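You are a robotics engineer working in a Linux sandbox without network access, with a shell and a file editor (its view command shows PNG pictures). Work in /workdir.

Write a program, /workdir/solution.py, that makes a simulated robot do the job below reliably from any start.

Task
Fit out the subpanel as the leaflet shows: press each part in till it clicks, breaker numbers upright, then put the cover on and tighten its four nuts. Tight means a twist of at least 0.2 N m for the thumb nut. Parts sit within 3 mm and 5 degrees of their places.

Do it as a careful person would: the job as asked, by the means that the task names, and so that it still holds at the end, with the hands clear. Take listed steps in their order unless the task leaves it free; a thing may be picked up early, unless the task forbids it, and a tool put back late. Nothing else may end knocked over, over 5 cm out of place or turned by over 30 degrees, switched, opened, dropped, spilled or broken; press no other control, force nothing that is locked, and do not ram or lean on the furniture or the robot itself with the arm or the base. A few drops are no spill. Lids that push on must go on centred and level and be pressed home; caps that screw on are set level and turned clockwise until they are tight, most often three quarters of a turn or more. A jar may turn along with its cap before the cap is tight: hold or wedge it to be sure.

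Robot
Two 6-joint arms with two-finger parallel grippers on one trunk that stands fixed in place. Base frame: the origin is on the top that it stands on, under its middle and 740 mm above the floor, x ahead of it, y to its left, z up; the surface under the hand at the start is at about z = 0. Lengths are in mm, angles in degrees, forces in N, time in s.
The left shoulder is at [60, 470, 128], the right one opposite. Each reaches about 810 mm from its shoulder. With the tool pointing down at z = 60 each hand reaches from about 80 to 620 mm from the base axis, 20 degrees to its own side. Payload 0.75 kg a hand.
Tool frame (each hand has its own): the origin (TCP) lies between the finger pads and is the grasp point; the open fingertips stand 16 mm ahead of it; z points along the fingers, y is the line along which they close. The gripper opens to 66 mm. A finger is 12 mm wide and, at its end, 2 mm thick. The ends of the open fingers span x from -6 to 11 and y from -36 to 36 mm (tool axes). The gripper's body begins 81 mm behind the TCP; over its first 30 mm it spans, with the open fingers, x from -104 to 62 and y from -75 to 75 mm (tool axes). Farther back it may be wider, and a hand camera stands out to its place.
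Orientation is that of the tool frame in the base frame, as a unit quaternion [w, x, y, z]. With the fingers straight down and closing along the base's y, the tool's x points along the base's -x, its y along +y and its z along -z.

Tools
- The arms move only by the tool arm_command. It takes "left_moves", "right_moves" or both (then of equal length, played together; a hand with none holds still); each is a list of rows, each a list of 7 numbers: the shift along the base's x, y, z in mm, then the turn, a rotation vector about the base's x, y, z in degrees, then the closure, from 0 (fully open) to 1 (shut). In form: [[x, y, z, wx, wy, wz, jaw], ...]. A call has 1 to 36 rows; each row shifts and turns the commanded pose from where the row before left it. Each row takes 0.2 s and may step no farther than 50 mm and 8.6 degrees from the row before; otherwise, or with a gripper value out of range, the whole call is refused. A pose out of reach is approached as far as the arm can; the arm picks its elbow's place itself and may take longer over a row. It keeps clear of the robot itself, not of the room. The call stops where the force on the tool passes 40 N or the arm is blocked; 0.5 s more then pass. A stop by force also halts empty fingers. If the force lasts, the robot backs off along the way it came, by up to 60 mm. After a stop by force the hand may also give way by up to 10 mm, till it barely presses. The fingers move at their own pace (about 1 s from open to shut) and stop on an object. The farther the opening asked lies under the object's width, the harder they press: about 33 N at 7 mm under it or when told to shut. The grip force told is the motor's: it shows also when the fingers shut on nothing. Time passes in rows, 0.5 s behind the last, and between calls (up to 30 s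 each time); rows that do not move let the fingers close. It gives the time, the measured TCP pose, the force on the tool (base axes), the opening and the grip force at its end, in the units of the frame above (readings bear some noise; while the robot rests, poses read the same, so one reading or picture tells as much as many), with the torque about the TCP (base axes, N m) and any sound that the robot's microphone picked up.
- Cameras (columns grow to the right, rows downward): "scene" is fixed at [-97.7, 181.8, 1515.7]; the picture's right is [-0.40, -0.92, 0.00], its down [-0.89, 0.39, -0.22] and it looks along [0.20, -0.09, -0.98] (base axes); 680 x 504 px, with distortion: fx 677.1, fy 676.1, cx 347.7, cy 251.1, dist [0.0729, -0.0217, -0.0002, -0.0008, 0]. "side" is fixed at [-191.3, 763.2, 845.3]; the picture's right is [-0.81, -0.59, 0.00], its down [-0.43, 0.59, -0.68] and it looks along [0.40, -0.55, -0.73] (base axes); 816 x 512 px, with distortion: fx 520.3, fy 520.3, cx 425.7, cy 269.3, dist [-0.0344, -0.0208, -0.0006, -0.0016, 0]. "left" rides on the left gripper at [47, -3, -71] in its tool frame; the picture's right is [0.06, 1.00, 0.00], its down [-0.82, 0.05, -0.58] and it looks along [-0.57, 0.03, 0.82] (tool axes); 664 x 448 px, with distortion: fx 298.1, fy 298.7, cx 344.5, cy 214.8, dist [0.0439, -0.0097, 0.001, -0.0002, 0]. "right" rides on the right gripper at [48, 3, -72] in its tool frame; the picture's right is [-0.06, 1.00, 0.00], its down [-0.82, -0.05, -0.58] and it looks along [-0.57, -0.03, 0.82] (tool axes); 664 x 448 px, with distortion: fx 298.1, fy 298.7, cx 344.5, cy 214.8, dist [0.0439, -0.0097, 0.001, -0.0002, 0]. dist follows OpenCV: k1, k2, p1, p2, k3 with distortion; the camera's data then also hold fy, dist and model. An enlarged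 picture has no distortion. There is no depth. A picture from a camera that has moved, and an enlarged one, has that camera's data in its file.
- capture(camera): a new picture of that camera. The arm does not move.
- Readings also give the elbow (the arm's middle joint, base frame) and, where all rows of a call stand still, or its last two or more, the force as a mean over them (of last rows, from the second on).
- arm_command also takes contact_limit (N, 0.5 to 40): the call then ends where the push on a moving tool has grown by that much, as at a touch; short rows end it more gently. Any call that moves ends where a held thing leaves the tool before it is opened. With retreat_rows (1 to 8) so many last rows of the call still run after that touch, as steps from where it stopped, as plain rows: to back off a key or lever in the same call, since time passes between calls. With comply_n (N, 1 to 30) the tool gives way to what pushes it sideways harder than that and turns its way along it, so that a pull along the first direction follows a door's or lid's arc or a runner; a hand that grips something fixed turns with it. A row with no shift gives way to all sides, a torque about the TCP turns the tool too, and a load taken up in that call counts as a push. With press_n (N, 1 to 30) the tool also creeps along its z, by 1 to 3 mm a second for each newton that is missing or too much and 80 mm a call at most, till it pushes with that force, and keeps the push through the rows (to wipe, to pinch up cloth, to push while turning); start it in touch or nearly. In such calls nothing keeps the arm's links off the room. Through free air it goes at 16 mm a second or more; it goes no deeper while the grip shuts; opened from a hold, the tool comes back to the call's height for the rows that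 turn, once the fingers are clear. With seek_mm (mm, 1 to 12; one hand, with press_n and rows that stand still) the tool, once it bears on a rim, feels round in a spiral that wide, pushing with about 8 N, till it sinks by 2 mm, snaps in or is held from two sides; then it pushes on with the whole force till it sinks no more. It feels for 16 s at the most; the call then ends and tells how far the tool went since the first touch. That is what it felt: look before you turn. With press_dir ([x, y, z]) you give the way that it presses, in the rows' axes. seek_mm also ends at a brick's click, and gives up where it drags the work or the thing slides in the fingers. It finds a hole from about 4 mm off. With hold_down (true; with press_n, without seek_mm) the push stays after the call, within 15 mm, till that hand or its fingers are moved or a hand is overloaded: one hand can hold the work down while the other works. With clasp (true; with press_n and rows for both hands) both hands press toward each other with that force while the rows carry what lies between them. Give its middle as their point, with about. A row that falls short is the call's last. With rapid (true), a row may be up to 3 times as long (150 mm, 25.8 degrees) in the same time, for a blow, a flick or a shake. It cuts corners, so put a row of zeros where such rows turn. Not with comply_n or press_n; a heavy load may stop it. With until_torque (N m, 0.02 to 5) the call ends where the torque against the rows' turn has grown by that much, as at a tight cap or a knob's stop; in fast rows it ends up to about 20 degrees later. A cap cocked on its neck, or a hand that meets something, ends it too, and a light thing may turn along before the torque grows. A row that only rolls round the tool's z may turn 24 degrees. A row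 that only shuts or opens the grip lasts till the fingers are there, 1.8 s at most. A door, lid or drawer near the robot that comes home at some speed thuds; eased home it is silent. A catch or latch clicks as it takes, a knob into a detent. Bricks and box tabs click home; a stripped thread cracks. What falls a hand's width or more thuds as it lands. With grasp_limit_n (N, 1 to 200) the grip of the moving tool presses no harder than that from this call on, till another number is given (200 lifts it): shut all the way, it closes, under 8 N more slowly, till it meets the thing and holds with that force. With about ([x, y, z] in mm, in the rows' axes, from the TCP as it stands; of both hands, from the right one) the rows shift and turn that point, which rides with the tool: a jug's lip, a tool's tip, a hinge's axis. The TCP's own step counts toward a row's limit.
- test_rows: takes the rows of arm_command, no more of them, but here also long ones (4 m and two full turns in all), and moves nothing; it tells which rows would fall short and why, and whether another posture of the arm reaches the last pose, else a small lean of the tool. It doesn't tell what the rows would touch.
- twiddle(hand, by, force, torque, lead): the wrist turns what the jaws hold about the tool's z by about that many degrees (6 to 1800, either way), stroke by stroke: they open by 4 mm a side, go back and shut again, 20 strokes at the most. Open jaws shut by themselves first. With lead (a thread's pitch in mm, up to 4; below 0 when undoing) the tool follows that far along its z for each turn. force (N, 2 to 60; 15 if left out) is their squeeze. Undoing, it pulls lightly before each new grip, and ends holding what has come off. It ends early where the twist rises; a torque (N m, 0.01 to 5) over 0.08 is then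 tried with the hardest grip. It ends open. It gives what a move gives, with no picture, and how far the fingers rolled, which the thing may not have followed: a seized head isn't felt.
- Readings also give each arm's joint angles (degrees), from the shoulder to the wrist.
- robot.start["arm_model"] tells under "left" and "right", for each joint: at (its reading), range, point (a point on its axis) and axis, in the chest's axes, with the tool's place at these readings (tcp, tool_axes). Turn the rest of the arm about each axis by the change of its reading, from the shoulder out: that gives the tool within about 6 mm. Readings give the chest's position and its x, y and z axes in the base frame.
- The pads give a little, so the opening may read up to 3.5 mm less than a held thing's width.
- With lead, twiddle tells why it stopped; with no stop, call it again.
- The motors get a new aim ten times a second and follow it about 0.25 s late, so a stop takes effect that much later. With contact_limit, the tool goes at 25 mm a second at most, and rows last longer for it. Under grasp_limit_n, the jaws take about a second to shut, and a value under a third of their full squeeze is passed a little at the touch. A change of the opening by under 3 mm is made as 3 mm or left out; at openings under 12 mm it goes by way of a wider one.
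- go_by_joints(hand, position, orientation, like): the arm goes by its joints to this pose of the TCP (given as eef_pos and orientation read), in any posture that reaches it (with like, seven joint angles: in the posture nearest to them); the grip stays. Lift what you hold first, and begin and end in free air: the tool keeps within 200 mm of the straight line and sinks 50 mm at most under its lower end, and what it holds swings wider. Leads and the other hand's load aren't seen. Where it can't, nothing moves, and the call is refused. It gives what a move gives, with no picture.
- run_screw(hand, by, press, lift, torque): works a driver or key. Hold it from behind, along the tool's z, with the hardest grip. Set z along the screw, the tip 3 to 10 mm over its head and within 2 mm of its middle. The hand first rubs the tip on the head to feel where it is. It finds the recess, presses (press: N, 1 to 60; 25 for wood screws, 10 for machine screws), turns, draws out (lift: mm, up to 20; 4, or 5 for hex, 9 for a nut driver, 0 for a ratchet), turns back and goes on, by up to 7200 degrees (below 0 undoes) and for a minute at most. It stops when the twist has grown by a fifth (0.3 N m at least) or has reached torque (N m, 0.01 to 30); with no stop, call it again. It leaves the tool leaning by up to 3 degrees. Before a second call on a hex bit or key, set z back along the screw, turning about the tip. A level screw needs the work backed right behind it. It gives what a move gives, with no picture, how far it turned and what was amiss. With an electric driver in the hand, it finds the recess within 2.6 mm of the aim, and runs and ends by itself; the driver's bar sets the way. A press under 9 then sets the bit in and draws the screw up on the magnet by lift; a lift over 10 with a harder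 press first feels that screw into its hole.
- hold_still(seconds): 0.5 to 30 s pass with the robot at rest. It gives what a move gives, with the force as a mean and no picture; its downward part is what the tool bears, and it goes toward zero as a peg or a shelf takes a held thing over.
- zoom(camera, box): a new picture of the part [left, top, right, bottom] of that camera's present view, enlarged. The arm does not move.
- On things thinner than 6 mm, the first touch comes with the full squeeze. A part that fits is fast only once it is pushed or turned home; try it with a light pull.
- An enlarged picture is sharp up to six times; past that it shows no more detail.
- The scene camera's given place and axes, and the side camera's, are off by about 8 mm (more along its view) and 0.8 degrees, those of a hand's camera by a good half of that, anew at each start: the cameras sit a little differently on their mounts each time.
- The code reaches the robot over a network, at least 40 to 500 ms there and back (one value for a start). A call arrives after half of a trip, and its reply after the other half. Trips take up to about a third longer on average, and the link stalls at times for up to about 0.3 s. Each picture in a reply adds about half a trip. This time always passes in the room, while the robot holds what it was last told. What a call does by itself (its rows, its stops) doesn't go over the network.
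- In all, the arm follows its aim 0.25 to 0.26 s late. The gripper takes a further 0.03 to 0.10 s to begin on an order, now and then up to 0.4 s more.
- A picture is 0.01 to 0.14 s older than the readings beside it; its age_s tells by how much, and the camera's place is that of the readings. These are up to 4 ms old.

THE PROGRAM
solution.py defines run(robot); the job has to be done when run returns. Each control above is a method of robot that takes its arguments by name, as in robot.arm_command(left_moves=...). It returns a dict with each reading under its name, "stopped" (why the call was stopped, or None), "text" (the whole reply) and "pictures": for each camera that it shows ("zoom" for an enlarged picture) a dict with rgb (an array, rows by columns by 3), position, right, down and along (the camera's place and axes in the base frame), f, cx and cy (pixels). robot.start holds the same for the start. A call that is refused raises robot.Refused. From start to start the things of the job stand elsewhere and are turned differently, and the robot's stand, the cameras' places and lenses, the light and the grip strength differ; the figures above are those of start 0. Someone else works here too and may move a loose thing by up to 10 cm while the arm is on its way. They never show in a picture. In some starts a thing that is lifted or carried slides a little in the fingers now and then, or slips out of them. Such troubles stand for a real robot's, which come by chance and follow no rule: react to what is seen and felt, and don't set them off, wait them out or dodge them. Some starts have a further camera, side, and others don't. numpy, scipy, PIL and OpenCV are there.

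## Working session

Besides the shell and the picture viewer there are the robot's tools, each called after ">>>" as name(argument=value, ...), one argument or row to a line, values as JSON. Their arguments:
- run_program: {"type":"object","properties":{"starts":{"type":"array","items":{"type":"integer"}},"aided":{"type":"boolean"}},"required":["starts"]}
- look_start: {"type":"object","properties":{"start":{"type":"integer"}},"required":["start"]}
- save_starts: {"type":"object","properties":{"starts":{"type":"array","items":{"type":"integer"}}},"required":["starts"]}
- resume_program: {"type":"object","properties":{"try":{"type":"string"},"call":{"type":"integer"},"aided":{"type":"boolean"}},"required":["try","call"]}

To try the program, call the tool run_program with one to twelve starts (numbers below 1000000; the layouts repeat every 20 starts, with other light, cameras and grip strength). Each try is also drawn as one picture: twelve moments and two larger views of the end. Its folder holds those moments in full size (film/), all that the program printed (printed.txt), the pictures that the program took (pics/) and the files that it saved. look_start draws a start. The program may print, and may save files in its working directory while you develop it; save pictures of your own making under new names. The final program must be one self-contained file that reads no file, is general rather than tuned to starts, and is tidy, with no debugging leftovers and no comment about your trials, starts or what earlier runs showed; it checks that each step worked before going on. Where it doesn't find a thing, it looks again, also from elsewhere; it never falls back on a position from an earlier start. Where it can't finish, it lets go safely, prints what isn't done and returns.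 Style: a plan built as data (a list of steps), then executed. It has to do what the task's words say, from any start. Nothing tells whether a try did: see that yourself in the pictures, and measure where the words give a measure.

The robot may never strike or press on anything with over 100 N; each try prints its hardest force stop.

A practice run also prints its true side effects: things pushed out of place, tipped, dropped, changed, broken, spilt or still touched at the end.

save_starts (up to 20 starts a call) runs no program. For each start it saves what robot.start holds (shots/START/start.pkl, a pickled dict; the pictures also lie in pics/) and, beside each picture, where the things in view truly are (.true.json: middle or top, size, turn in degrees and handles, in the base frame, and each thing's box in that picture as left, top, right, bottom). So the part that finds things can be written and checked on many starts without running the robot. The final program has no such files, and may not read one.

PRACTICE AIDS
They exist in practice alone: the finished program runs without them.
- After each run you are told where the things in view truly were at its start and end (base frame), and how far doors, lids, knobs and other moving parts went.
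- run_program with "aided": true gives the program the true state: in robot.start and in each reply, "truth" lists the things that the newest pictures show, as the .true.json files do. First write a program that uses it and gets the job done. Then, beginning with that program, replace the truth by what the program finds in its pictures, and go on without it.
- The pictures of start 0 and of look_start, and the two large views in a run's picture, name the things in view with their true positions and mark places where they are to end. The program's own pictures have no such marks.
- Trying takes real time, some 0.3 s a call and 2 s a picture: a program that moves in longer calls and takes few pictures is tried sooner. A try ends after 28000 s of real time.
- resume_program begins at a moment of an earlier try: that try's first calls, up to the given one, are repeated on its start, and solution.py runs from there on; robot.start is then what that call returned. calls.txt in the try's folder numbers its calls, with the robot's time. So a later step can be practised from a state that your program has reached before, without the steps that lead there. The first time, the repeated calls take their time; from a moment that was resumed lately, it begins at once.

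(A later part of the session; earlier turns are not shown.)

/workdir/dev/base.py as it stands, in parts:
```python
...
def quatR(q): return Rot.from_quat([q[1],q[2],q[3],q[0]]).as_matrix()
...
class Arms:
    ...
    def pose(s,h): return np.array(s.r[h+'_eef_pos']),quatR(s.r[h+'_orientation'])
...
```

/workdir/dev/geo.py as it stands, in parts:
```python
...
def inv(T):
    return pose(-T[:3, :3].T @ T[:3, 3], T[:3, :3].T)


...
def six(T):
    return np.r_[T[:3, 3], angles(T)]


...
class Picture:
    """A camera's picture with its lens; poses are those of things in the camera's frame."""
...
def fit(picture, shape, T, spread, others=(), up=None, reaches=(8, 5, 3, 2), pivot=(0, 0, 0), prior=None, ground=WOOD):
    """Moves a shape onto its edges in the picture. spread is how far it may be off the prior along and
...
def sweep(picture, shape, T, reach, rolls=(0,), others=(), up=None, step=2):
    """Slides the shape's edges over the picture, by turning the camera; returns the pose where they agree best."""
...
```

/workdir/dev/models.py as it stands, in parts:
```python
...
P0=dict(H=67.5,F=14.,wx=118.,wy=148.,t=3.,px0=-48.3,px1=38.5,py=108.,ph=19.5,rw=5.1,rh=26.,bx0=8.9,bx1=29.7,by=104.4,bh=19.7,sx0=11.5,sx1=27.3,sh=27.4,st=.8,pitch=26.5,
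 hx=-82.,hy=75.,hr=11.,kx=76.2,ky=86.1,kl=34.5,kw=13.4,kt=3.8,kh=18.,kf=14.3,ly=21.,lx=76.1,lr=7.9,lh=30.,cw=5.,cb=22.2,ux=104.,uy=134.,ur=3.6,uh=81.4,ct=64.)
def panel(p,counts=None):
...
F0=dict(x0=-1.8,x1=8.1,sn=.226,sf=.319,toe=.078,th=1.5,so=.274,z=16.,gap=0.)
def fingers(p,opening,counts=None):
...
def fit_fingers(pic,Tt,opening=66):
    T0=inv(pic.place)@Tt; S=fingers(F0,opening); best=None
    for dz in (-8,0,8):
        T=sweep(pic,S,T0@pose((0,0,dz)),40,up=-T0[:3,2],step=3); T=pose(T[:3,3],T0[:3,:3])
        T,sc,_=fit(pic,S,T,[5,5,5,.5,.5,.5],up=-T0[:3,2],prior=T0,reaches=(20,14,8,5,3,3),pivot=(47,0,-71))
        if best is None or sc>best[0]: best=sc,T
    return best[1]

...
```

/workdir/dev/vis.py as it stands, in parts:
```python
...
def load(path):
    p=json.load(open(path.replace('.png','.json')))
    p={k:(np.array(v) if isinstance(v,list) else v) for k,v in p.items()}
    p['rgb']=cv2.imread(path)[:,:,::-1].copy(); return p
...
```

```bash
cd /workdir; cat dev/geo.py; cat dev/models.py; cat dev/base.py; cat dev/vis.py
```

```text
import numpy as np, cv2
from scipy.spatial.transform import Rotation


# ---------------------------------------------------------------- poses

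def pose(position=(0, 0, 0), rotation=None):
    T = np.eye(4)
    T[:3, 3] = position
    if rotation is not None:
        T[:3, :3] = rotation
    return T


def turn(*degrees):
    """Rotation matrix of a rotation vector in degrees."""
    return Rotation.from_rotvec(np.ravel(degrees).astype(float), degrees=True).as_matrix()


def angles(R):
    return Rotation.from_matrix(R[:3, :3]).as_rotvec(degrees=True)


def inv(T):
    return pose(-T[:3, :3].T @ T[:3, 3], T[:3, :3].T)


def apply(T, points):
    return np.asarray(points, float) @ T[:3, :3].T + T[:3, 3]


def nudge(six):
    return pose(six[:3], turn(six[3:]))


def six(T):
    return np.r_[T[:3, 3], angles(T)]


def unit(v):
    return v / np.maximum(np.linalg.norm(v, axis=-1, keepdims=True), 1e-9)


# ---------------------------------------------------------------- shapes

def tone(rgb):
    """Colours in a space where a change of light is only an offset: brightness and two hues."""
    mix = np.array([[0.2, 0.2, 0.2], [0.7, -0.7, 0.0], [0.4, 0.4, -0.8]], np.float32)
    return np.log(np.asarray(rgb, np.float32) + 14) @ mix.T


BOX_EDGES = [(a, a | bit) for bit in (1, 2, 4) for a in range(8) if not a & bit]
BOX_FACES = [(0, 2, 6, 4), (1, 3, 7, 5), (0, 1, 5, 4), (2, 3, 7, 6), (0, 1, 3, 2), (4, 5, 7, 6)]


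def box(x, y, z, colour, weight=1.0):
    return np.array([(a, b, c) for c in z for b in y for a in x], float), colour, weight


class Shape:
    """Six-sided blocks (8 corners, colour, weight) and upright drums (x, y, radius, low, high, colour, weight)."""

    def __init__(self, blocks=(), drums=(), spacing=3.0, counts=None):
        self.corners = np.array([b[0] for b in blocks], float).reshape(-1, 8, 3)
        self.drums = np.array([d[:5] for d in drums], float).reshape(-1, 5)
        solids = list(blocks) + list(drums)
        self.colours = np.array([s[-2] for s in solids], float)
        self.weights = np.array([s[-1] for s in solids], float)
        faces = self.corners[:, BOX_FACES]
        normals = unit(np.cross(faces[:, :, 2] - faces[:, :, 0], faces[:, :, 3] - faces[:, :, 1]))
        outward = faces.mean(2) - self.corners.mean(1)[:, None]
        self.normals = normals * np.sign((normals * outward).sum(-1, keepdims=True))
        self.offsets = (self.normals * faces.mean(2)).sum(-1)
        self.counts = []
        points, tangents, owner = [], [], []

        def steps(length):
            n = counts[len(self.counts)] if counts else max(1, int(round(length / spacing)))
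            self.counts.append(n)
            return (np.arange(n)[:, None] + 0.5) / n

        for i, c in enumerate(self.corners):
            for a, b in BOX_EDGES:
                t = steps(np.linalg.norm(c[b] - c[a]))
                points.append(c[a] + t * (c[b] - c[a]))
                tangents.append(np.tile(unit(c[b] - c[a]), (len(t), 1)))
                owner += [i] * len(t)
        for i, (x, y, r, low, high) in enumerate(self.drums):
            for z in (low, high):
                a = 2 * np.pi * steps(2 * np.pi * r + 10 * spacing)[:, 0]
                points.append(np.c_[x + r * np.cos(a), y + r * np.sin(a), z + 0 * a])
                tangents.append(np.c_[-np.sin(a), np.cos(a), 0 * a])
                owner += [len(self.corners) + i] * len(a)
        self.points, self.tangents, self.owner = np.vstack(points), np.vstack(tangents), np.array(owner)

    def outline(self, eye):
        """Points on the edges, with the drums' flanks as seen from eye: places, directions, weights."""
        points, tangents, owner = [self.points], [self.tangents], [self.owner]
        for i, (x, y, r, low, high) in enumerate(self.drums):
            away = np.hypot(eye[0] - x, eye[1] - y)
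            side = np.arccos(min(r / max(away, 1e-6), 1.0))
            a = np.arctan2(eye[1] - y, eye[0] - x) + np.repeat([side, -side], 5)
            z = np.tile(low + (high - low) * np.linspace(0.15, 0.85, 5), 2)
            points.append(np.c_[x + r * np.cos(a), y + r * np.sin(a), z])
            tangents.append(np.tile([0.0, 0.0, 1.0], (10, 1)))
            owner.append(np.full(10, len(self.corners) + i))
        return np.vstack(points), np.vstack(tangents), self.weights[np.concatenate(owner)]

    def cast(self, eye, rays):
        """Where rays from eye first meet the shape: distance, solid and surface normal."""
        n, rays = len(rays), np.where(np.abs(rays) < 1e-9, 1e-9, rays)
        depth, solid, normal = np.full(n, np.inf), np.zeros(n, int), np.zeros((n, 3))
        for i, (normals, offsets) in enumerate(zip(self.normals, self.offsets)):
            rate = normals @ rays.T
            t = (offsets - normals @ eye)[:, None] / np.where(np.abs(rate) < 1e-12, 1e-12, rate)
            entry = np.where(rate < 0, t, -np.inf)
            near, far = entry.max(0), np.where(rate >= 0, t, np.inf).min(0)
            hit = (near <= far) & (near > 0) & (near < depth)
            depth[hit], solid[hit], normal[hit] = near[hit], i, normals[entry[:, hit].argmax(0)]
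        flat = (rays[:, :2] ** 2).sum(1)
        for i, (x, y, r, low, high) in enumerate(self.drums):
            off = eye[:2] - (x, y)
            middle = -(rays[:, :2] @ off) / flat
            half = middle ** 2 - (off @ off - r * r) / flat
            root = np.sqrt(np.maximum(half, 0))
            a, b = (low - eye[2]) / rays[:, 2], (high - eye[2]) / rays[:, 2]
            near = np.maximum(middle - root, np.minimum(a, b))
            hit = (half > 0) & (near <= np.minimum(middle + root, np.maximum(a, b))) & (near > 0) & (near < depth)
            flank = np.c_[(off + near[hit, None] * rays[hit, :2]) / r, np.zeros(hit.sum())]
            lid = np.outer(-np.sign(rays[hit, 2]), (0, 0, 1))
            depth[hit], solid[hit] = near[hit], len(self.corners) + i
            normal[hit] = np.where((near > middle - root)[hit, None], lid, flank)
        return depth, solid, normal


# ---------------------------------------------------------------- pictures

class Picture:
    """A camera's picture with its lens; poses are those of things in the camera's frame."""

    def __init__(self, data):
        self.rgb = np.asarray(data["rgb"])
        self.size = np.array(self.rgb.shape[1::-1])
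        self.focal = np.array([data["f"], data.get("fy", data["f"])], float)
        self.centre = np.array([data["cx"], data["cy"]], float) + PIXEL_SHIFT
        self.dist = np.asarray(data.get("dist", np.zeros(5)), float)
        u, _, v = np.linalg.svd(np.array([data["right"], data["down"], data["along"]], float).T)
        self.place = pose(data["position"], u @ v)
        self.blurred = {}

    def tones(self, blur):
        if blur not in self.blurred:
            self.blurred[blur] = tone(cv2.GaussianBlur(self.rgb.astype(np.float32), (0, 0), blur))
        return self.blurred[blur]

    def project(self, points):
        flat = points[..., :2] / np.maximum(points[..., 2:], 1e-3)
        x, y = flat[..., 0], flat[..., 1]
        k1, k2, p1, p2, k3 = self.dist
        r2 = np.minimum(x * x + y * y, 3.0)
        gain = 1 + r2 * (k1 + r2 * (k2 + r2 * k3))
        bent = np.stack([x * gain + 2 * p1 * x * y + p2 * (r2 + 2 * x * x),
                         y * gain + 2 * p2 * x * y + p1 * (r2 + 2 * y * y)], -1)
        return bent * self.focal + self.centre

    def rays(self, pixels):
        points = np.ones(np.shape(pixels)[:-1] + (3,))
        points[..., :2] = (pixels - self.centre) / self.focal
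        for _ in range(4):
            points[..., :2] += (pixels - self.project(points)) / self.focal
        return unit(points)

    def inside(self, pixels, margin=3):
        return ((pixels >= margin) & (pixels <= self.size - 1 - margin)).all(-1)

    def sample(self, image, pixels):
        grid = pixels.reshape(len(pixels), -1, 2).astype(np.float32)
        values = cv2.remap(image, grid, None, cv2.INTER_LINEAR, borderMode=cv2.BORDER_REPLICATE)
        return values.reshape(pixels.shape[:-1] + image.shape[2:])


PIXEL_SHIFT = -0.5
WOOD = (165, 140, 100)


def trace(scene, rays, up, ground=WOOD):
    """What rays of the camera meet in a scene of (shape, pose): distance and tone."""
    depth, colour = np.full(len(rays), np.inf), np.tile(np.array(ground, float), (len(rays), 1))
    for shape, T in scene:
        back = inv(T)
        d, solid, normal = shape.cast(back[:3, 3], rays @ T[:3, :3])
        hit = d < depth
        light = 0.7 + 0.3 * np.clip(normal[hit] @ (back[:3, :3] @ up), 0, 1)
        depth[hit], colour[hit] = d[hit], shape.colours[solid[hit]] * light[:, None]
    return depth, tone(colour)


class Edges:
    """The edges of a shape that a picture should show, and the step of tone across each."""

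    def __init__(self, picture, shape, T, others=(), up=None, gap=1.5, ground=WOOD):
        self.picture = picture
        scene, up = [(shape, T), *others], T[:3, 2] if up is None else up
        points, tangents, weights = shape.outline(inv(T)[:3, 3])
        seen = apply(T, points)
        index = np.flatnonzero((weights > 0) & (seen[:, 2] > 8) & picture.inside(picture.project(seen)))
        depth, _ = trace(scene, unit(seen[index]), up)
        index = index[depth > np.linalg.norm(seen[index], axis=1) - 0.15]
        self.points, self.tangents = points[index], tangents[index]
        pixels, normals = self.at(T)
        plus, minus = (trace(scene, picture.rays(pixels + s * gap * normals), up, ground)[1] for s in (1, -1))
        keep = np.linalg.norm(plus - minus, axis=1) > 0.06
        self.index, self.steps = index[keep], (plus - minus)[keep]
        self.points, self.tangents, self.weights = points[self.index], tangents[self.index], weights[self.index]
        self.weights = self.weights * np.clip(np.linalg.norm(self.steps, axis=1) / 0.35, 0.25, 1)

    def at(self, T):
        pixels = self.picture.project(apply(T, self.points))
        along = unit(self.picture.project(apply(T, self.points + 0.1 * self.tangents)) - pixels)
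        return pixels, along[:, ::-1] * (1, -1)

    def likeness(self, steps):
        """How well seen steps of tone (edges, trials, 3) agree with the expected ones, from -1 to 1."""
        want = self.steps[:, None]
        return 2 * (steps * want).sum(-1) / ((steps ** 2).sum(-1) + (want ** 2).sum(-1) + 0.005)

    def search(self, T, reach):
        """Looks across each edge for its step: the offsets found in pixels and how sure they are."""
        pixels, normals = self.at(T)
        blur = 0.7 if reach <= 5 else 1.2
        offsets = np.arange(-reach - 2, reach + 2.01, 0.5)
        strip = self.picture.sample(self.picture.tones(blur), pixels[:, None] + offsets[:, None] * normals[:, None])
        slope = ((strip[:, 5:-3] - strip[:, 3:-5]) * unit(self.steps)[:, None]).sum(-1)
        alike = self.likeness(strip[:, 8:] - strip[:, :-8])
        offsets = offsets[4:-4]
        peak = (slope[:, 1:-1] >= slope[:, :-2]) & (slope[:, 1:-1] > slope[:, 2:]) & (slope[:, 1:-1] > 0.01)
        merit = peak * alike[:, 1:-1] * (1 - 0.5 * (offsets[1:-1] / reach) ** 2)
        best, rows = merit.argmax(1) + 1, np.arange(len(pixels))
        a, b, c = slope[rows, best - 1], slope[rows, best], slope[rows, best + 1]
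        found = offsets[best] + 0.25 * np.clip((a - c) / np.minimum(a - 2 * b + c, -1e-9), -1, 1)
        sure = np.clip((alike[rows, best] - 0.25) / 0.4, 0, 1) * (merit.max(1) > 0)
        return pixels + found[:, None] * normals, normals, sure


def fit(picture, shape, T, spread, others=(), up=None, reaches=(8, 5, 3, 2), pivot=(0, 0, 0), prior=None, ground=WOOD):
    """Moves a shape onto its edges in the picture. spread is how far it may be off the prior along and
    about its own axes through pivot. Returns its pose, the share of its edges found and the covariance."""
    prior = T if prior is None else prior
    shift, score, covariance = pose(pivot), 0.0, np.diag(np.square(spread))
    stiffness = np.diag(1 / np.square(spread))
    for i, reach in enumerate(reaches):
        if i % 2 == 0:
            edges = Edges(picture, shape, T, others, up, ground=ground)
            if len(edges.points) < 8:
                return T, 0.0, covariance
        goals, normals, sure = edges.search(T, reach)
        arms = edges.points - pivot
        for _ in range(4):
            seen = apply(T, edges.points)
            pixels = picture.project(seen)
            miss = ((goals - pixels) * normals).sum(1)
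            slopes = np.stack([((picture.project(seen + 0.01 * T[:3, k]) - pixels) * normals).sum(1) * 100
                               for k in range(3)], 1)
            J = np.c_[slopes, np.radians(np.cross(arms, slopes))]
            w = edges.weights * sure / (1 + (miss / (0.3 * reach)) ** 2) ** 2
            normal = J.T @ (J * w[:, None]) + stiffness
            drift = six(inv(T @ shift) @ prior @ shift)
            T = T @ shift @ nudge(np.linalg.solve(normal, J.T @ (w * miss) + stiffness @ drift)) @ inv(shift)
        score = (edges.weights * sure * (np.abs(miss) < 1.2)).sum() / edges.weights.sum()
        covariance = np.linalg.inv(normal)
    return T, score, covariance


def sweep(picture, shape, T, reach, rolls=(0,), others=(), up=None, step=2):
    """Slides the shape's edges over the picture, by turning the camera; returns the pose where they agree best."""
    edges = Edges(picture, shape, T, others, up, gap=2.5)
    if len(edges.points) < 8:
        return T
    keep = np.linspace(0, len(edges.points) - 1, min(len(edges.points), 250)).astype(int)
    edges.points, edges.tangents, edges.steps, edges.weights = (
        a[keep] for a in (edges.points, edges.tangents, edges.steps, edges.weights))
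    ticks = np.degrees(np.arange(-reach, reach + 0.1, step) / picture.focal[0])
    turns = np.array([(a, b, c) for a in ticks for b in ticks for c in rolls])
    trials = Rotation.from_rotvec(turns, degrees=True).as_matrix()
    _, normals = edges.at(T)
    seen, tones, scores = apply(T, edges.points), picture.tones(1.5), []
    for chunk in np.array_split(trials, len(trials) // 2000 + 1):
        pixels = picture.project(np.einsum("kij,nj->nki", chunk, seen, optimize=True).astype(np.float32))
        across = 2.5 * normals[:, None]
        alike = edges.likeness(picture.sample(tones, pixels + across) - picture.sample(tones, pixels - across))
        scores.append(edges.weights @ np.maximum(alike, 0))
    return pose(rotation=trials[np.concatenate(scores).argmax()]) @ T
from geo import *
GREY,DARK,COPPER,GREEN,WHITE,STEEL,HOLE=(135,140,148),(62,63,66),(190,110,65),(45,115,62),(205,205,205),(190,192,196),(85,70,48)
P0=dict(H=67.5,F=14.,wx=118.,wy=148.,t=3.,px0=-48.3,px1=38.5,py=108.,ph=19.5,rw=5.1,rh=26.,bx0=8.9,bx1=29.7,by=104.4,bh=19.7,sx0=11.5,sx1=27.3,sh=27.4,st=.8,pitch=26.5,
 hx=-82.,hy=75.,hr=11.,kx=76.2,ky=86.1,kl=34.5,kw=13.4,kt=3.8,kh=18.,kf=14.3,ly=21.,lx=76.1,lr=7.9,lh=30.,cw=5.,cb=22.2,ux=104.,uy=134.,ur=3.6,uh=81.4,ct=64.)
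def panel(p,counts=None):
    g=type('o',(),p); B=[];D=[]
    B.append(box((-g.wx+1,g.wx-1),(-g.wy+1,g.wy-1),(0,g.F),GREY,0))
    for s in (1,-1):
        B.append(box((s*(g.wx-g.t),s*g.wx),(-g.wy,g.wy),(0,g.H),GREY,.5))
        B.append(box((-g.wx,g.wx),(s*(g.wy-g.t),s*g.wy),(0,g.H),GREY,.5))
        for r in (1,-1):
            B.append(box((s*(g.wx-g.t-g.cb),s*(g.wx-g.t)),(r*(g.wy-g.t-g.cb),r*(g.wy-g.t)),(g.ct,g.H),GREY,.5))
            D.append((s*g.ux,r*g.uy,g.ur,g.H,g.uh,STEEL,.5))
    B.append(box((g.px0,g.px1),(-g.py,g.py),(g.F,g.ph),DARK))
    B.append(box((g.px0,g.px0+g.rw),(-g.py,g.py),(g.ph,g.rh),DARK))
    B.append(box((g.px1-g.rw,g.px1),(-g.py,g.py),(g.ph,g.rh),DARK))
    B.append(box((g.bx0,g.bx1),(-g.by,g.by),(g.ph,g.bh),COPPER))
    for i in range(8):
        y=(3.5-i)*g.pitch; B.append(box((g.sx0,g.sx1),(y-g.st,y+g.st),(g.bh,g.sh),(150,75,40),.5))
    for s,c in ((1,WHITE),(-1,GREEN)):
        y=s*g.ky
        B.append(box((g.kx-g.kw,g.kx+g.kw),(y-g.kl,y+g.kl),(g.F,g.kf),c,0))
        for r in (1,-1):
            B.append(box((g.kx+r*(g.kw-g.kt),g.kx+r*g.kw),(y-g.kl,y+g.kl),(g.F,g.kh),c))
            B.append(box((g.kx-g.kw,g.kx+g.kw),(y+r*(g.kl-g.kt),y+r*g.kl),(g.F,g.kh),c))
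        B.append(box((g.px1,g.lx),(s*g.ly-g.cw,s*g.ly+g.cw),(g.F,g.F+.5),COPPER))
        D.append((g.lx,s*g.ly,g.lr,g.F,g.lh,STEEL,1))
    for y in (g.hy,0,-g.hy): D.append((g.hx,y,g.hr,g.F-.3,g.F+.02,HOLE,1))
    return Shape(B,D,4.,counts)
def draw(pic,shape,T,others=(),up=None,s=2,im=None,ground=WOOD):
    if im is None: im=cv2.resize(pic.rgb,None,fx=s,fy=s,interpolation=cv2.INTER_CUBIC)
    e=Edges(pic,shape,T,others,up,ground=ground)
    if len(e.points)<2: return im
    g,n,sure=e.search(T,2); px,_=e.at(T)
    for p,q,w in zip(px,g,sure):
        ok=w>.3 and np.linalg.norm(p-q)<1.2
        cv2.circle(im,tuple(np.round(((p+.5)*s-.5)*8).astype(int)),8,(0,255,0) if ok else (255,0,255),-1,cv2.LINE_AA,3)
    return im

FINGER=(48,48,50)
F0=dict(x0=-1.8,x1=8.1,sn=.226,sf=.319,toe=.078,th=1.5,so=.274,z=16.,gap=0.)
def fingers(p,opening,counts=None):
    g=type('o',(),p); B=[]
    def slab(s,za,zb,w,grow=0):
        c=[]
        for z,gr in ((za,0),(zb,grow)):
            d=g.z-z
            for y in (0,min(g.th+g.so*d,22)):
                for x in (g.x0-g.sf*d,g.x1+g.sn*d+gr):
                    c.append((x,s*(opening/2+g.gap+g.toe*d+y),z))
        return np.array(c),FINGER,w
    for s in (1,-1):
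        B+= [slab(s,g.z,-28,1),slab(s,-28,-40,0),slab(s,-40,-46,0,7),slab(s,-46,-70,0)]
        B[-1][0][[1,3,5,7],0]+=7
    return Shape(B,[],2.,counts)

def bundle(make,p,free,obs,iters=4,reach=3,sig=3.,verbose=True):
    """obs: dicts with pic,T,others(,arg,spread,prior). Jointly refines model parameters and poses."""
    p=dict(p); p0=dict(p)
    for it in range(iters):
        A=np.eye(len(free))/sig**2; b=np.array([p0[k]-p[k] for k in free])/sig**2; tot=0;n=0;ss=0
        cache={}
        for o in obs:
            key=o.get('arg',())
            if key not in cache:
                S=make(p,*key); cache[key]=S,[make({**p,k:p[k]+1e-3},*key,counts=S.counts) for k in free]
            S,Sd=cache[key]
            pic=o['pic']; spread=o.get('spread',[30,30,30,10,10,10]); up=o.get('up'); gr=o.get('ground',WOOD)
            T,o['score'],_=fit(pic,S,o['T'],spread,o['others'],up,reaches=(reach,2),prior=o.get('prior'),ground=gr); o['T']=T
            e=Edges(pic,S,T,o['others'],up,ground=gr); goals,normals,sure=e.search(T,reach)
            seen=apply(T,e.points); px=pic.project(seen); miss=((goals-px)*normals).sum(1)
            sl=np.stack([((pic.project(seen+.01*T[:3,k])-px)*normals).sum(1)*100 for k in range(3)],1)
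            Jp=np.c_[sl,np.radians(np.cross(e.points,sl))]
            eye=inv(T)[:3,3]
            Jm=np.stack([((d.outline(eye)[0][e.index]-e.points)*sl).sum(1)*1e3 for d in Sd],1)
            w=e.weights*sure/(1+(miss/(.4*reach))**2)**2
            K=np.diag(1/np.square(spread)); drift=six(inv(T)@o.get('prior',T))
            N=Jp.T@(Jp*w[:,None])+K; C=Jm.T@(Jp*w[:,None])
            A+=Jm.T@(Jm*w[:,None])-C@np.linalg.solve(N,C.T); b+=Jm.T@(w*miss)-C@np.linalg.solve(N,Jp.T@(w*miss)+K@drift)
            ss+=(w*miss**2).sum(); n+=w.sum()
        d=np.linalg.solve(A,b)
        for k,v in zip(free,d): p[k]+=v
        if verbose: print(it,'rms',round((ss/n)**.5,3),'n',round(n),'score',np.round(np.mean([o['score'] for o in obs]),3))
    sd=np.sqrt(np.diag(np.linalg.inv(A)))*.5
    if verbose: print(', '.join(f'{k}={p[k]:.3f}~{s:.2f}' for k,s in zip(free,sd)))
    return p

def fit_fingers(pic,Tt,opening=66):
    T0=inv(pic.place)@Tt; S=fingers(F0,opening); best=None
    for dz in (-8,0,8):
        T=sweep(pic,S,T0@pose((0,0,dz)),40,up=-T0[:3,2],step=3); T=pose(T[:3,3],T0[:3,:3])
        T,sc,_=fit(pic,S,T,[5,5,5,.5,.5,.5],up=-T0[:3,2],prior=T0,reaches=(20,14,8,5,3,3),pivot=(47,0,-71))
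        if best is None or sc>best[0]: best=sc,T
    return best[1]

IVORY,YELLOW,BRASS,RED,BLUE,BLACK,BORE,SHEET,PAPER=(215,215,213),(200,160,20),(160,120,45),(185,55,55),(50,90,170),(55,55,58),(85,85,85),(135,142,155),(215,215,212)
def lid(x,y,r,z,c,w=1): return (x,y,r,z-.3,z+.02,c,w)
BU=dict(R=16.,H=22.,n=9.,r=10.7,b=7.3)
def bushing(p,counts=None):
    g=type('o',(),p); return Shape([],[(0,0,g.R,g.n,g.H,IVORY,1),(0,0,g.r,0,g.n,(170,170,168),.5),lid(0,0,g.b,g.H,BORE)],2.,counts)
LU=dict(R=12.5,H=23.,r=11.5)
def lugcover(p,counts=None):
    g=type('o',(),p); return Shape([],[(0,0,g.R,0,g.H-1,YELLOW,1),(0,0,g.r,g.H-1,g.H,YELLOW,0)],2.,counts)
NU=dict(R=12.8,H=14.6,n=5.3,r=8.3,b=4.05)
def nut(p,counts=None):
    g=type('o',(),p); return Shape([],[(0,0,g.R,g.n,g.H,BRASS,1),(0,0,g.r,0,g.n,BRASS,.5),lid(0,0,g.b,g.H,(70,45,15))],2.,counts)
BA=dict(W=9.1,L=30.,h=15.,w=5.1,l=28.,H=25.1)
def bar(p,c,counts=None):
    g=type('o',(),p); return Shape([box((-g.W,g.W),(-g.L,g.L),(0,g.h),c),box((-g.w,g.w),(-g.l,g.l),(g.h,g.H),(175,175,178))],[],2.,counts)
BR=dict(L=38.,W=12.6,h=46.,l=22.,w=12.6,H=60.,t0=-2.,t1=6.4,tw=5.5,T=69.,sx=-30.5,sr=3.9,sh=1.,D=13.25)
def breaker(p,c,dbl,counts=None):
    g=type('o',(),p); d=g.D*dbl
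    return Shape([box((-g.L,g.L),(-g.W-d,g.W+d),(0,g.h),BLACK),box((-g.l,g.l),(-g.w-d,g.w+d),(g.h,g.H),c),box((g.t0,g.t1),(-g.tw-d,g.tw+d),(g.H,g.T),BLACK,.5)],
      [(g.sx,y,g.sr,g.h,g.h+g.sh,STEEL,1) for y in ((-d,d) if dbl else (0,))],2.5,counts)
CO=dict(X=118.,Y=148.,t=2.,w0=-28.4,w1=18.3,wy=106.8,hx=42.,hw=5.,hl=34.2,H=25.,ux=103.8,uy=133.8,r=4.3,l0=-70.8,l1=-34.4,ly=106.2)
def cover(p,counts=None):
    g=type('o',(),p); z=(0,g.t)
    return Shape([box((-g.X,g.w0),(-g.Y,g.Y),z,SHEET),box((g.w1,g.X),(-g.Y,g.Y),z,SHEET),box((g.w0,g.w1),(-g.Y,-g.wy),z,SHEET),box((g.w0,g.w1),(g.wy,g.Y),z,SHEET),
      box((g.hx-g.hw,g.hx+g.hw),(-g.hl,g.hl),(g.t,g.H),BLACK),box((g.l0,g.l1),(-g.ly,g.ly),(g.t,g.t+.1),PAPER)],[lid(a*g.ux,b*g.uy,g.r,g.t,WOOD) for a in(1,-1) for b in(1,-1)],4.,counts)
import numpy as np, cv2
from scipy.spatial.transform import Rotation as Rot
DOWN=np.array([[-1.,0,0],[0,1,0],[0,0,-1]])
def quatR(q): return Rot.from_quat([q[1],q[2],q[3],q[0]]).as_matrix()
def rz(a): return Rot.from_euler('z',a,degrees=True).as_matrix()
def ry(a): return Rot.from_euler('y',a,degrees=True).as_matrix()
def rx(a): return Rot.from_euler('x',a,degrees=True).as_matrix()
class Arms:
    def __init__(s,robot):
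        s.robot=robot; s.r=robot.start; s.jaw={'left':0,'right':0}
    def pose(s,h): return np.array(s.r[h+'_eef_pos']),quatR(s.r[h+'_orientation'])
    def rows(s,h,p,R,n=None,step=40):
        p0,R0=s.pose(h); d=np.array(p)-p0; w=Rot.from_matrix(R@R0.T).as_rotvec(degrees=True)
        n=n or max(1,int(np.ceil(max(np.linalg.norm(d)/step,np.linalg.norm(w)/8))))
        return [[*(d/n),*(w/n),s.jaw[h]] for i in range(n)]
    def go(s,step=40,**t):
        n=max(len(s.rows(h,*v,step=step)) for h,v in t.items())
        s.r=s.robot.arm_command(**{h+'_moves':[list(map(float,x)) for x in s.rows(h,*v,n=n)] for h,v in t.items()})
        if s.r['stopped']: print('stopped',s.r['stopped'])
        return s.r
import numpy as np, cv2, json, glob
def load(path):
    p=json.load(open(path.replace('.png','.json')))
    p={k:(np.array(v) if isinstance(v,list) else v) for k,v in p.items()}
    p['rgb']=cv2.imread(path)[:,:,::-1].copy(); return p
def camR(p):
    M=np.array([p['right'],p['down'],p['along']]); u,_,v=np.linalg.svd(M); return u@v
def proj(p,X):
    c=(np.asarray(X,float)-p['position'])@camR(p).T
    x=c[...,0]/c[...,2]; y=c[...,1]/c[...,2]
    if 'dist' in p:
        k1,k2,p1,p2,k3=p['dist']; r2=x*x+y*y; g=1+k1*r2+k2*r2*r2
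        x,y=x*g+2*p1*x*y+p2*(r2+2*x*x),y*g+p1*(r2+2*y*y)+2*p2*x*y
    return np.stack([p['f']*x+p['cx'],p.get('fy',p['f'])*y+p['cy']],-1)
def ortho(pics,z,x0,x1,y0,y1,s):
    xs=np.arange(x1,x0,-1/s); ys=np.arange(y1,y0,-1/s)
    X=np.stack(np.broadcast_arrays(xs[:,None],ys[None,:],z),-1)
    out=np.zeros(X.shape,np.uint8)
    for p in pics:
        uv=proj(p,X).astype(np.float32); h,w=p['rgb'].shape[:2]
        ok=(uv[...,0]>=0)&(uv[...,0]<=w-1)&(uv[...,1]>=0)&(uv[...,1]<=h-1)
        im=cv2.remap(p['rgb'],uv[...,0],uv[...,1],cv2.INTER_LINEAR); out[ok]=im[ok]
    return out
def survey(i):
    d=glob.glob(f'/workdir/runs/00[45]_start{i}')[0]
    return [load(f) for f in sorted(glob.glob(d+'/pics/*.png')) if '/000_' not in f], json.load(open(d+'/truth.json'))
def save(f,rgb): cv2.imwrite(f,rgb[:,:,::-1])
def grid(ims,n):
    H=max(i.shape[0] for i in ims);W=max(i.shape[1] for i in ims)
    ims=[cv2.copyMakeBorder(i,0,H-i.shape[0],0,W-i.shape[1],0) for i in ims]
    while len(ims)%n: ims.append(np.zeros_like(ims[0]))
    return np.vstack([np.hstack(ims[k:k+n]) for k in range(0,len(ims),n)])
```

```bash
cd /workdir; cat dev/cal_panel.py; python -c "
import pickle,numpy as np
np.set_printoptions(precision=3,suppress=True)
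log,c,am=pickle.load(open('runs/009_start21/log.pkl','rb'))
print(c,len(log)); import pprint; pprint.pprint(am,width=200,compact=True)
print({k:v for k,v in log[2].items() if k!='pic'})
"; ls runs/009_start21 runs/009_start21/pics | head -30
```

```text
from vis import *
from models import *
from base import quatR
import pickle,time
fs=[f for f in sorted(glob.glob('../runs/006_start1/pics/*right.png')) if '/000_' not in f]
log=pickle.load(open('../runs/006_start1/log.pkl','rb'))
tool=lambda l:pose(l['right_eef_pos'],quatR(l['right_orientation']))
Tf=fit_fingers(Picture(load(fs[19])),tool(log[19])); Fg=[(fingers(F0,66),Tf)]
p=dict(P0); S=panel(p); W=pose((345,-165,0)); obs=[]
for i in range(1,14):
    pic=Picture(load(fs[i])); T0=Tf@inv(tool(log[i]))@W
    t=time.time()
    T=sweep(pic,S,T0,45,(-6,-3,0,3,6),Fg,step=3); t1=time.time()
    T,sc,_=fit(pic,S,T,[20,20,20,5,5,5],Fg,reaches=(16,12,8,5,3,2))
    print(i,round(sc,2),round(t1-t,2),round(time.time()-t1,2))
    obs.append(dict(pic=pic,T=T,others=Fg,tool=tool(log[i])))
free=[k for k in p if k not in('F','wy','t','kf')]
p=bundle(panel,p,free,obs,4,6,verbose=False)
p=bundle(panel,p,free,obs,4,3)
pickle.dump((p,obs,Tf),open('panel.pkl','wb'))
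for o in obs: print(round(o['score'],2),six(o['tool']@inv(Tf)@o['T']).round(1))
save('/tmp/a.png',grid([draw(o['pic'],panel(p),o['T'],Fg,s=1) for o in [obs[k] for k in (1,2,6,8,10,11)]],2))
[ 345 -165] 44
{'left': {'at': [0.33, -3.37, 0.0, 86.82, -0.13, 97.62, 0.28],
          'axis': [[0.0, 0.0, -1.0], [0.0057, 1.0, 0.0], [0.0, 0.0, 0.0], [0.0057, 1.0, 0.0], [-0.9935, 0.0057, -0.1141], [0.0055, 1.0, 0.0023], [0.0186, -0.0024, 0.9998]],
          'point': [[60.0, 470.0, -48.0], [60.0, 470.0, 0.0], [60.0, 470.0, 0.0], [101.8, 469.8, 303.0], [300.5, 468.6, 325.8], [399.8, 468.1, 337.2], [397.9, 468.3, 232.5]],
          'range': [[-175.0, 175.0], [-104.0, 70.0], [0.0, 0.0], [2.0, 178.0], [-175.0, 175.0], [-105.0, 126.0], [-175.0, 175.0]],
          'slides': [False, False, False, False, False, False, False],
          'tcp': [396.2, 468.5, 137.5],
          'tool_axes': [[-0.9998, -0.0002, 0.0178], [-0.0002, 1.0, 0.0024], [-0.0178, 0.0024, -0.9998]]},
 'right': {'at': [-1.28, -9.12, 0.0, 91.66, -0.13, 98.52, -1.41],
           'axis': [[0.0, 0.0, 1.0], [0.0224, 0.9997, 0.0], [0.0, 0.0, 0.0], [0.0224, 0.9997, 0.0], [0.9913, -0.0222, 0.1298], [0.0227, 0.9997, -0.0022], [-0.0187, -0.0018, -0.9998]],
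           'point': [[60.0, -470.0, -48.0], [60.0, -470.0, 0.0], [60.0, -470.0, 0.0], [71.2, -470.3, 305.7], [269.5, -474.7, 331.6], [368.6, -476.9, 344.6], [366.7, -477.1, 239.9]],
           'range': [[-175.0, 175.0], [-104.0, 70.0], [0.0, 0.0], [2.0, 178.0], [-175.0, 175.0], [-105.0, 126.0], [-175.0, 175.0]],
           'slides': [False, False, False, False, False, False, False],
           'tcp': [365.0, -477.3, 144.9],
           'tool_axes': [[-0.9998, -0.001, 0.0179], [-0.001, 1.0, -0.0018], [-0.0179, -0.0018, -0.9998]]}}
{'stopped': None, 'text': 'time_s: 10.0\nleft_eef_pos: [331.3, 469.4, 301.5]\nleft_orientation: [0.0, 0.0, 1.0, 0.0]\nleft_force: [0.6, 0.5, 0.9]\nleft_mean force: [1.08, -0.12, 0.37]\nleft_moment: [0.03, -0.03, 0.01]\nleft_grip_width: 65.9\nleft_grip_force: 0.0\nleft_joint angles: [0.1, -15.1, 0.0, 92.0, 0.0, 103.1, 0.1]\nleft_elbow: [39.1, 469.9, 432.8]\nright_eef_pos: [353.6, -224.4, 112.2]\nright_orientation: [-0.098, 0.493, 0.863, -0.058]\nright_force: [0.6, 0.3, 0.8]\nright_mean force: [0.14, 0.17, 0.69]\nright_moment: [0.01, 0.0, 0.03]\nright_grip_width: 65.9\nright_grip_force: 0.0\nright_joint angles: [35.9, 14.9, 0.0, 93.7, 7.7, 82.2, 93.6]\nright_elbow: [169.0, -390.9, 403.1]\nchest position: [0.1, 0.0, 127.9]\nchest axes: [[1.0, 0.0, 0.0], [0.0, 1.0, 0.0], [0.0, 0.0, 1.0]]', 'time_s': 10.0, 'left_eef_pos': [331.3, 469.4, 301.5], 'left_orientation': [0.0, 0.0, 1.0, 0.0], 'left_force': [0.6, 0.5, 0.9], 'left_mean force': [1.08, -0.12, 0.37], 'left_moment': [0.03, -0.03, 0.01], 'left_grip_width': 65.9, 'left_grip_force': 0.0, 'left_joint angles': [0.1, -15.1, 0.0, 92.0, 0.0, 103.1, 0.1], 'left_elbow': [39.1, 469.9, 432.8], 'right_eef_pos': [353.6, -224.4, 112.2], 'right_orientation': [-0.098, 0.493, 0.863, -0.058], 'right_force': [0.6, 0.3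, 0.8], 'right_mean force': [0.14, 0.17, 0.69], 'right_moment': [0.01, 0.0, 0.03], 'right_grip_width': 65.9, 'right_grip_force': 0.0, 'right_joint angles': [35.9, 14.9, 0.0, 93.7, 7.7, 82.2, 93.6], 'right_elbow': [169.0, -390.9, 403.1], 'chest position': [0.1, 0.0, 127.9], 'chest axes': [[1.0, 0.0, 0.0], [0.0, 1.0, 0.0], [0.0, 0.0, 1.0]], 'hand': 'right', 'tag': ''}
runs/009_start21:
calls.txt
film
film.png
log.pkl
pics
printed.txt
solution.py

runs/009_start21/pics:
000_left.json
000_left.png
000_right.json
000_right.png
000_scene.json
000_scene.png
000_side.json
000_side.png
004_right.json
004_right.png
008_right.json
008_right.png
011_right.json
011_right.png
015_right.json
015_right.png
018_right.json
018_right.png
022_right.json
022_right.png
```

View /workdir/start0/pics/000_scene.png

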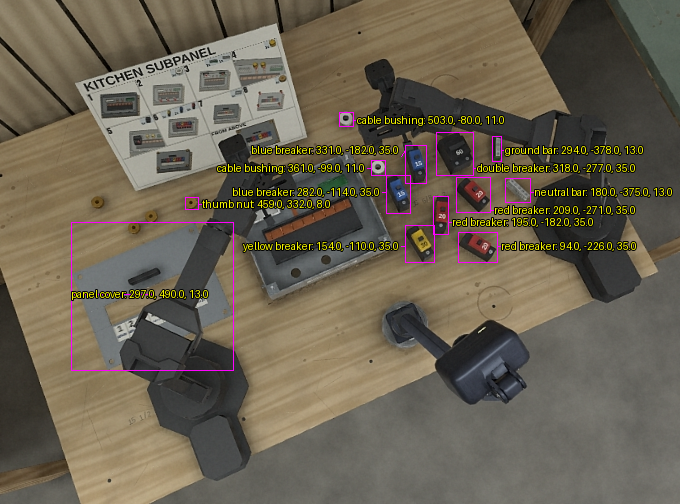

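```bash
cd /workdir/dev; cat > cal_kin.py <<'EOF'
from vis import *
from models import *
from base import quatR
import pickle,time,sys
np.set_printoptions(precision=2,suppress=True,linewidth=200)
S=panel(P0)
for st in sys.argv[1:]:
    log,c,am=pickle.load(open(f'../runs/009_start{st}/log.pkl','rb'))
    H=log[0]['hand']
    tool=lambda l:pose(l[H+'_eef_pos'],quatR(l[H+'_orientation']))
    Tf=fit_fingers(Picture(log[0]['pic']),tool(log[0])); Fg=[(fingers(F0,66),Tf)]
    W=pose((*c,0)); out=[]
    for i,l in enumerate(log[1:]):
        pic=Picture(l['pic']); T0=Tf@inv(tool(l))@W
        T=sweep(pic,S,T0,90 if i==0 else 45,(-6,-3,0,3,6),Fg,step=3)
        T,sc,cov=fit(pic,S,T,[20,20,20,5,5,5],Fg,reaches=(16,12,8,5,3,2))
        P=tool(l)@inv(Tf)@T
        if i==0: W=pose([*P[:2,3],0])
        out.append(dict(tag=l['tag'],q=np.array(l[H+'_joint angles']),tool=tool(l),T=T,sc=sc,cov=cov,f=l[H+'_mean force']))
        print(l['tag'],round(sc,2),six(P),np.array(l[H+'_joint angles']))
    pickle.dump((H,out,Tf,am),open(f'kin{st}.pkl','wb'))
EOF
python cal_kin.py 21; python cal_kin.py 13 19 > /tmp/k.txt; tail -14 /tmp/k.txt
```

```text
 0.82 [ 345.87 -153.49   -0.24   -1.38   -1.64    2.42] [46.8 11.4  0.  75.5 -0.7 93.6 46.8]
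 0.78 [ 338.55 -152.49   -3.24   -1.22   -1.22    3.09] [35.9 14.9  0.  93.7  7.7 82.2 93.6]
 0.69 [ 342.75 -154.94   -3.34   -1.17   -1.46    2.85] [36.8 18.8  0.  80.8 10.6 81.3 83.8]
 0.8 [ 337.52 -155.08   -3.46   -1.4    -0.85    2.8 ] [31.  13.5  0.  86.2  1.5 93.3 65.6]
 0.81 [ 345.3  -147.74    1.19   -0.95   -1.57    2.87] [56.5 14.2  0.  88.1 -3.  81.8 79.6]
 0.87 [ 340.13 -148.88   -0.49   -1.17   -1.62    3.05] [ 42.   -7.9   0.  114.5   4.8  72.3  51.3]
 0.88 [ 347.35 -149.88    0.1    -0.79   -1.86    2.74] [50.7 17.2  0.  79.1  6.1 82.8 48.7]
 0.83 [ 340.76 -151.75   -2.35   -1.12   -1.66    3.17] [39.  11.2  0.  98.6  5.6 69.3 21.9]
 0.86 [ 344.36 -150.81   -0.76   -1.35   -2.07    2.8 ] [ 42.5   0.7   0.  101.9   9.7  71.4  13.7]
 0.87 [ 341.16 -151.81   -1.56   -1.39   -1.63    2.93] [ 42.5   3.8   0.  101.   -3.4  72.7   4.2]
 0.83 [ 339.78 -153.88   -2.08   -1.32   -1.29    2.94] [ 40.7  13.6   0.   88.9 -10.9  83.6  -9.5]
 0.82 [ 341.11 -153.63   -2.27   -1.47   -1.76    2.87] [ 40.6   4.3   0.   99.   -8.6  69.5 -20.8]
 0.84 [ 343.59 -148.43    0.74   -0.96   -2.03    2.92] [ 49.   -6.8   0.  111.3  -1.3  63.1 -26.1]
 0.83 [ 338.55 -148.76   -1.39   -0.79   -1.65    3.24] [ 37.8   1.    0.  111.7   6.3  65.5 -53.6]
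 0.82 [ 340.42 -153.32   -3.     -1.16   -1.75    2.89] [ 33.2   1.    0.  102.    8.1  71.1 -70.2]
 0.72 [ 344.05 -149.68   -1.29   -0.31   -1.37    2.63] [ 47.5  29.2   0.   67.5   4.7  93.  -66.1]
 0.87 [ 342.97 -148.68   -0.57   -0.27   -1.41    2.68] [ 46.8  17.4   0.   78.8   3.   94.5 -78.9]
 0.74 [ 341.25 -151.44   -1.71   -0.64   -1.07    2.75] [ 40.9  17.3   0.   82.6   1.4  86.3 -96.9]
 0.73 [ 343.92 -151.9    -0.68   -1.09   -1.46    2.86] [  46.8   11.     0.    89.6   -3.2   70.5 -102.9]
 0.83 [ 343.65 -151.1     0.33   -0.9    -0.84    2.68] [  52.3   30.6    0.    69.2  -13.7   83.9 -109. ]
 0.82 [ 338.37 -154.45   -1.76   -1.3    -0.67    2.89] [  39.    10.2    0.    89.9  -11.6   81.1 -134.9]
 0.86 [ 338.54 -151.21   -0.84   -0.73   -1.06    2.78] [  42.5    9.2    0.    92.3   -5.    89.1 -144. ]
 0.73 [ 341.57 -151.92   -1.65   -0.98   -1.44    2.92] [  39.7    1.5    0.   101.2    9.1   68.5 -162.8]
 0.76 [ 337.2  -153.86   -3.71   -1.23   -1.32    2.95] [  28.9   -3.4    0.   109.4   11.7   66.5 -175.2]
 0.84 [ 342.68 -148.93   -0.91   -0.09   -1.26    2.68] [  49.6   28.4    0.    73.5    3.3   90.7 -122.8]
 0.86 [ 342.02 -149.13   -0.67   -0.51   -1.52    2.79] [ 44.3   6.9   0.   93.2   5.   83.  -99.6]
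 0.88 [ 345.08 -146.89    1.31   -0.8    -1.95    3.05] [ 54.7   7.7   0.  100.9  -1.4  60.4 -58.8]
 0.86 [ 343.23 -150.5    -1.19   -0.83   -1.9     2.87] [ 43.1   8.9   0.   93.3   4.2  75.6 -43.6]
 0.83 [ 345.99 -149.56   -0.9    -0.87   -2.14    2.8 ] [ 45.9  14.4   0.   87.5  11.1  77.6 -13.4]
 0.86 [ 343.53 -151.36   -0.22   -1.26   -1.51    2.91] [50.1 12.7  0.  88.  -9.4 81.7 23. ]
 0.81 [ 338.68 -155.88   -3.66   -1.54   -1.13    2.87] [30.8 11.9  0.  87.7  1.7 88.1 30.5]
t01 0.87 [ 342.99 -150.19   -0.87   -1.2    -1.63    2.98] [47.  14.8  0.  92.8 -0.2 73.4 47.3]
t0-1 0.85 [ 343.66 -150.44   -0.69   -1.12   -1.77    2.9 ] [47.3 12.6  0.  93.8  0.  73.3 47.6]
t11 0.84 [ 343.52 -150.17   -0.74   -1.05   -1.71    2.94] [47.4 15.2  0.  91.8  0.1 73.8 47.5]
t1-1 0.85 [ 343.33 -150.66   -0.86   -1.15   -1.6     2.87] [46.6 12.4  0.  93.7 -0.3 73.4 46.3]
t21 0.86 [ 343.61 -150.89   -0.85   -1.13   -1.68    2.86] [47.1 13.7  0.  91.9 -0.1 73.8 47.3]
t2-1 0.85 [ 342.72 -150.22   -0.85   -1.09   -1.49    3.09] [47.1 15.2  0.  93.2  0.  73.3 46.6]
r01 0.85 [ 343.63 -150.67   -1.03   -1.15   -1.71    2.95] [46.3 12.9  0.  93.2  0.5 73.2 46.3]
r0-1 0.86 [ 343.45 -150.34   -0.73   -1.11   -1.65    2.94] [47.5 15.2  0.  91.8 -0.4 73.7 47.8]
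r11 0.85 [ 342.88 -150.84   -0.67   -1.15   -1.57    3.  ] [46.5 15.1  0.  91.9  0.5 73.7 46. ]
r1-1 0.85 [ 343.27 -150.66   -0.62   -1.17   -1.65    2.88] [47.1 12.6  0.  93.5  0.  73.  47.2]
r21 0.86 [ 343.43 -150.97   -0.81   -1.25   -1.64    2.98] [46.9 14.   0.  92.5 -0.2 73.5 46.1]
r2-1 0.85 [ 343.47 -150.65   -0.91   -1.17   -1.64    2.95] [46.9 14.   0.  92.4  0.1 73.6 47.7]
 0.74 [339.6  152.23  -0.32   0.26   0.7    2.78] [44.5  5.8  0.  97.   7.1 73.2 13.8]
 0.74 [343.79 150.73   0.01   0.51   0.7    2.73] [29.3  5.9  0.  95.5  5.5 84.1 28.3]
t01 0.67 [340.32 152.44   0.1    0.28   0.5    2.75] [48.4 12.1  0.  96.1 -0.2 72.2 48.4]
t0-1 0.75 [340.31 152.55  -0.19   0.22   0.4    2.69] [48.5  9.5  0.  98.5  0.2 71.7 49. ]
t11 0.65 [340.39 152.49  -0.12   0.24   0.55   2.69] [47.8  9.7  0.  98.2  0.1 72.1 47.5]
t1-1 0.63 [340.11 152.57   0.13   0.37   0.49   2.8 ] [49.1 11.8  0.  96.3 -0.2 72.2 49. ]
t21 0.68 [340.37 151.96   0.2    0.17   0.64   2.71] [48.   9.6  0.  96.3  0.1 72.4 48.4]
t2-1 0.74 [340.44 152.79  -0.22   0.2    0.45   2.75] [48.6 11.8  0.  98.2  0.1 71.9 48.4]
r01 0.62 [340.04 152.25   0.1    0.16   0.44   2.79] [49.  11.9  0.  96.  -0.4 72.7 49. ]
r0-1 0.63 [340.45 152.81   0.18   0.21   0.42   2.74] [48.   9.3  0.  98.5  0.3 71.4 47.8]
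r11 0.71 [340.6  152.25  -0.18   0.31   0.6    2.84] [47.6 12.   0.  96.2  0.3 72.5 47.7]
r1-1 0.75 [339.94 152.61  -0.08   0.19   0.48   2.68] [49.2  9.3  0.  98.5 -0.7 71.6 49.8]
r21 0.63 [340.15 152.35   0.06   0.3    0.49   2.79] [48.4 10.8  0.  96.9  0.  72.1 49.3]
r2-1 0.65 [340.28 152.26   0.16   0.27   0.38   2.79] [48.2 10.8  0.  96.9  0.1 72.5 47.5]
```

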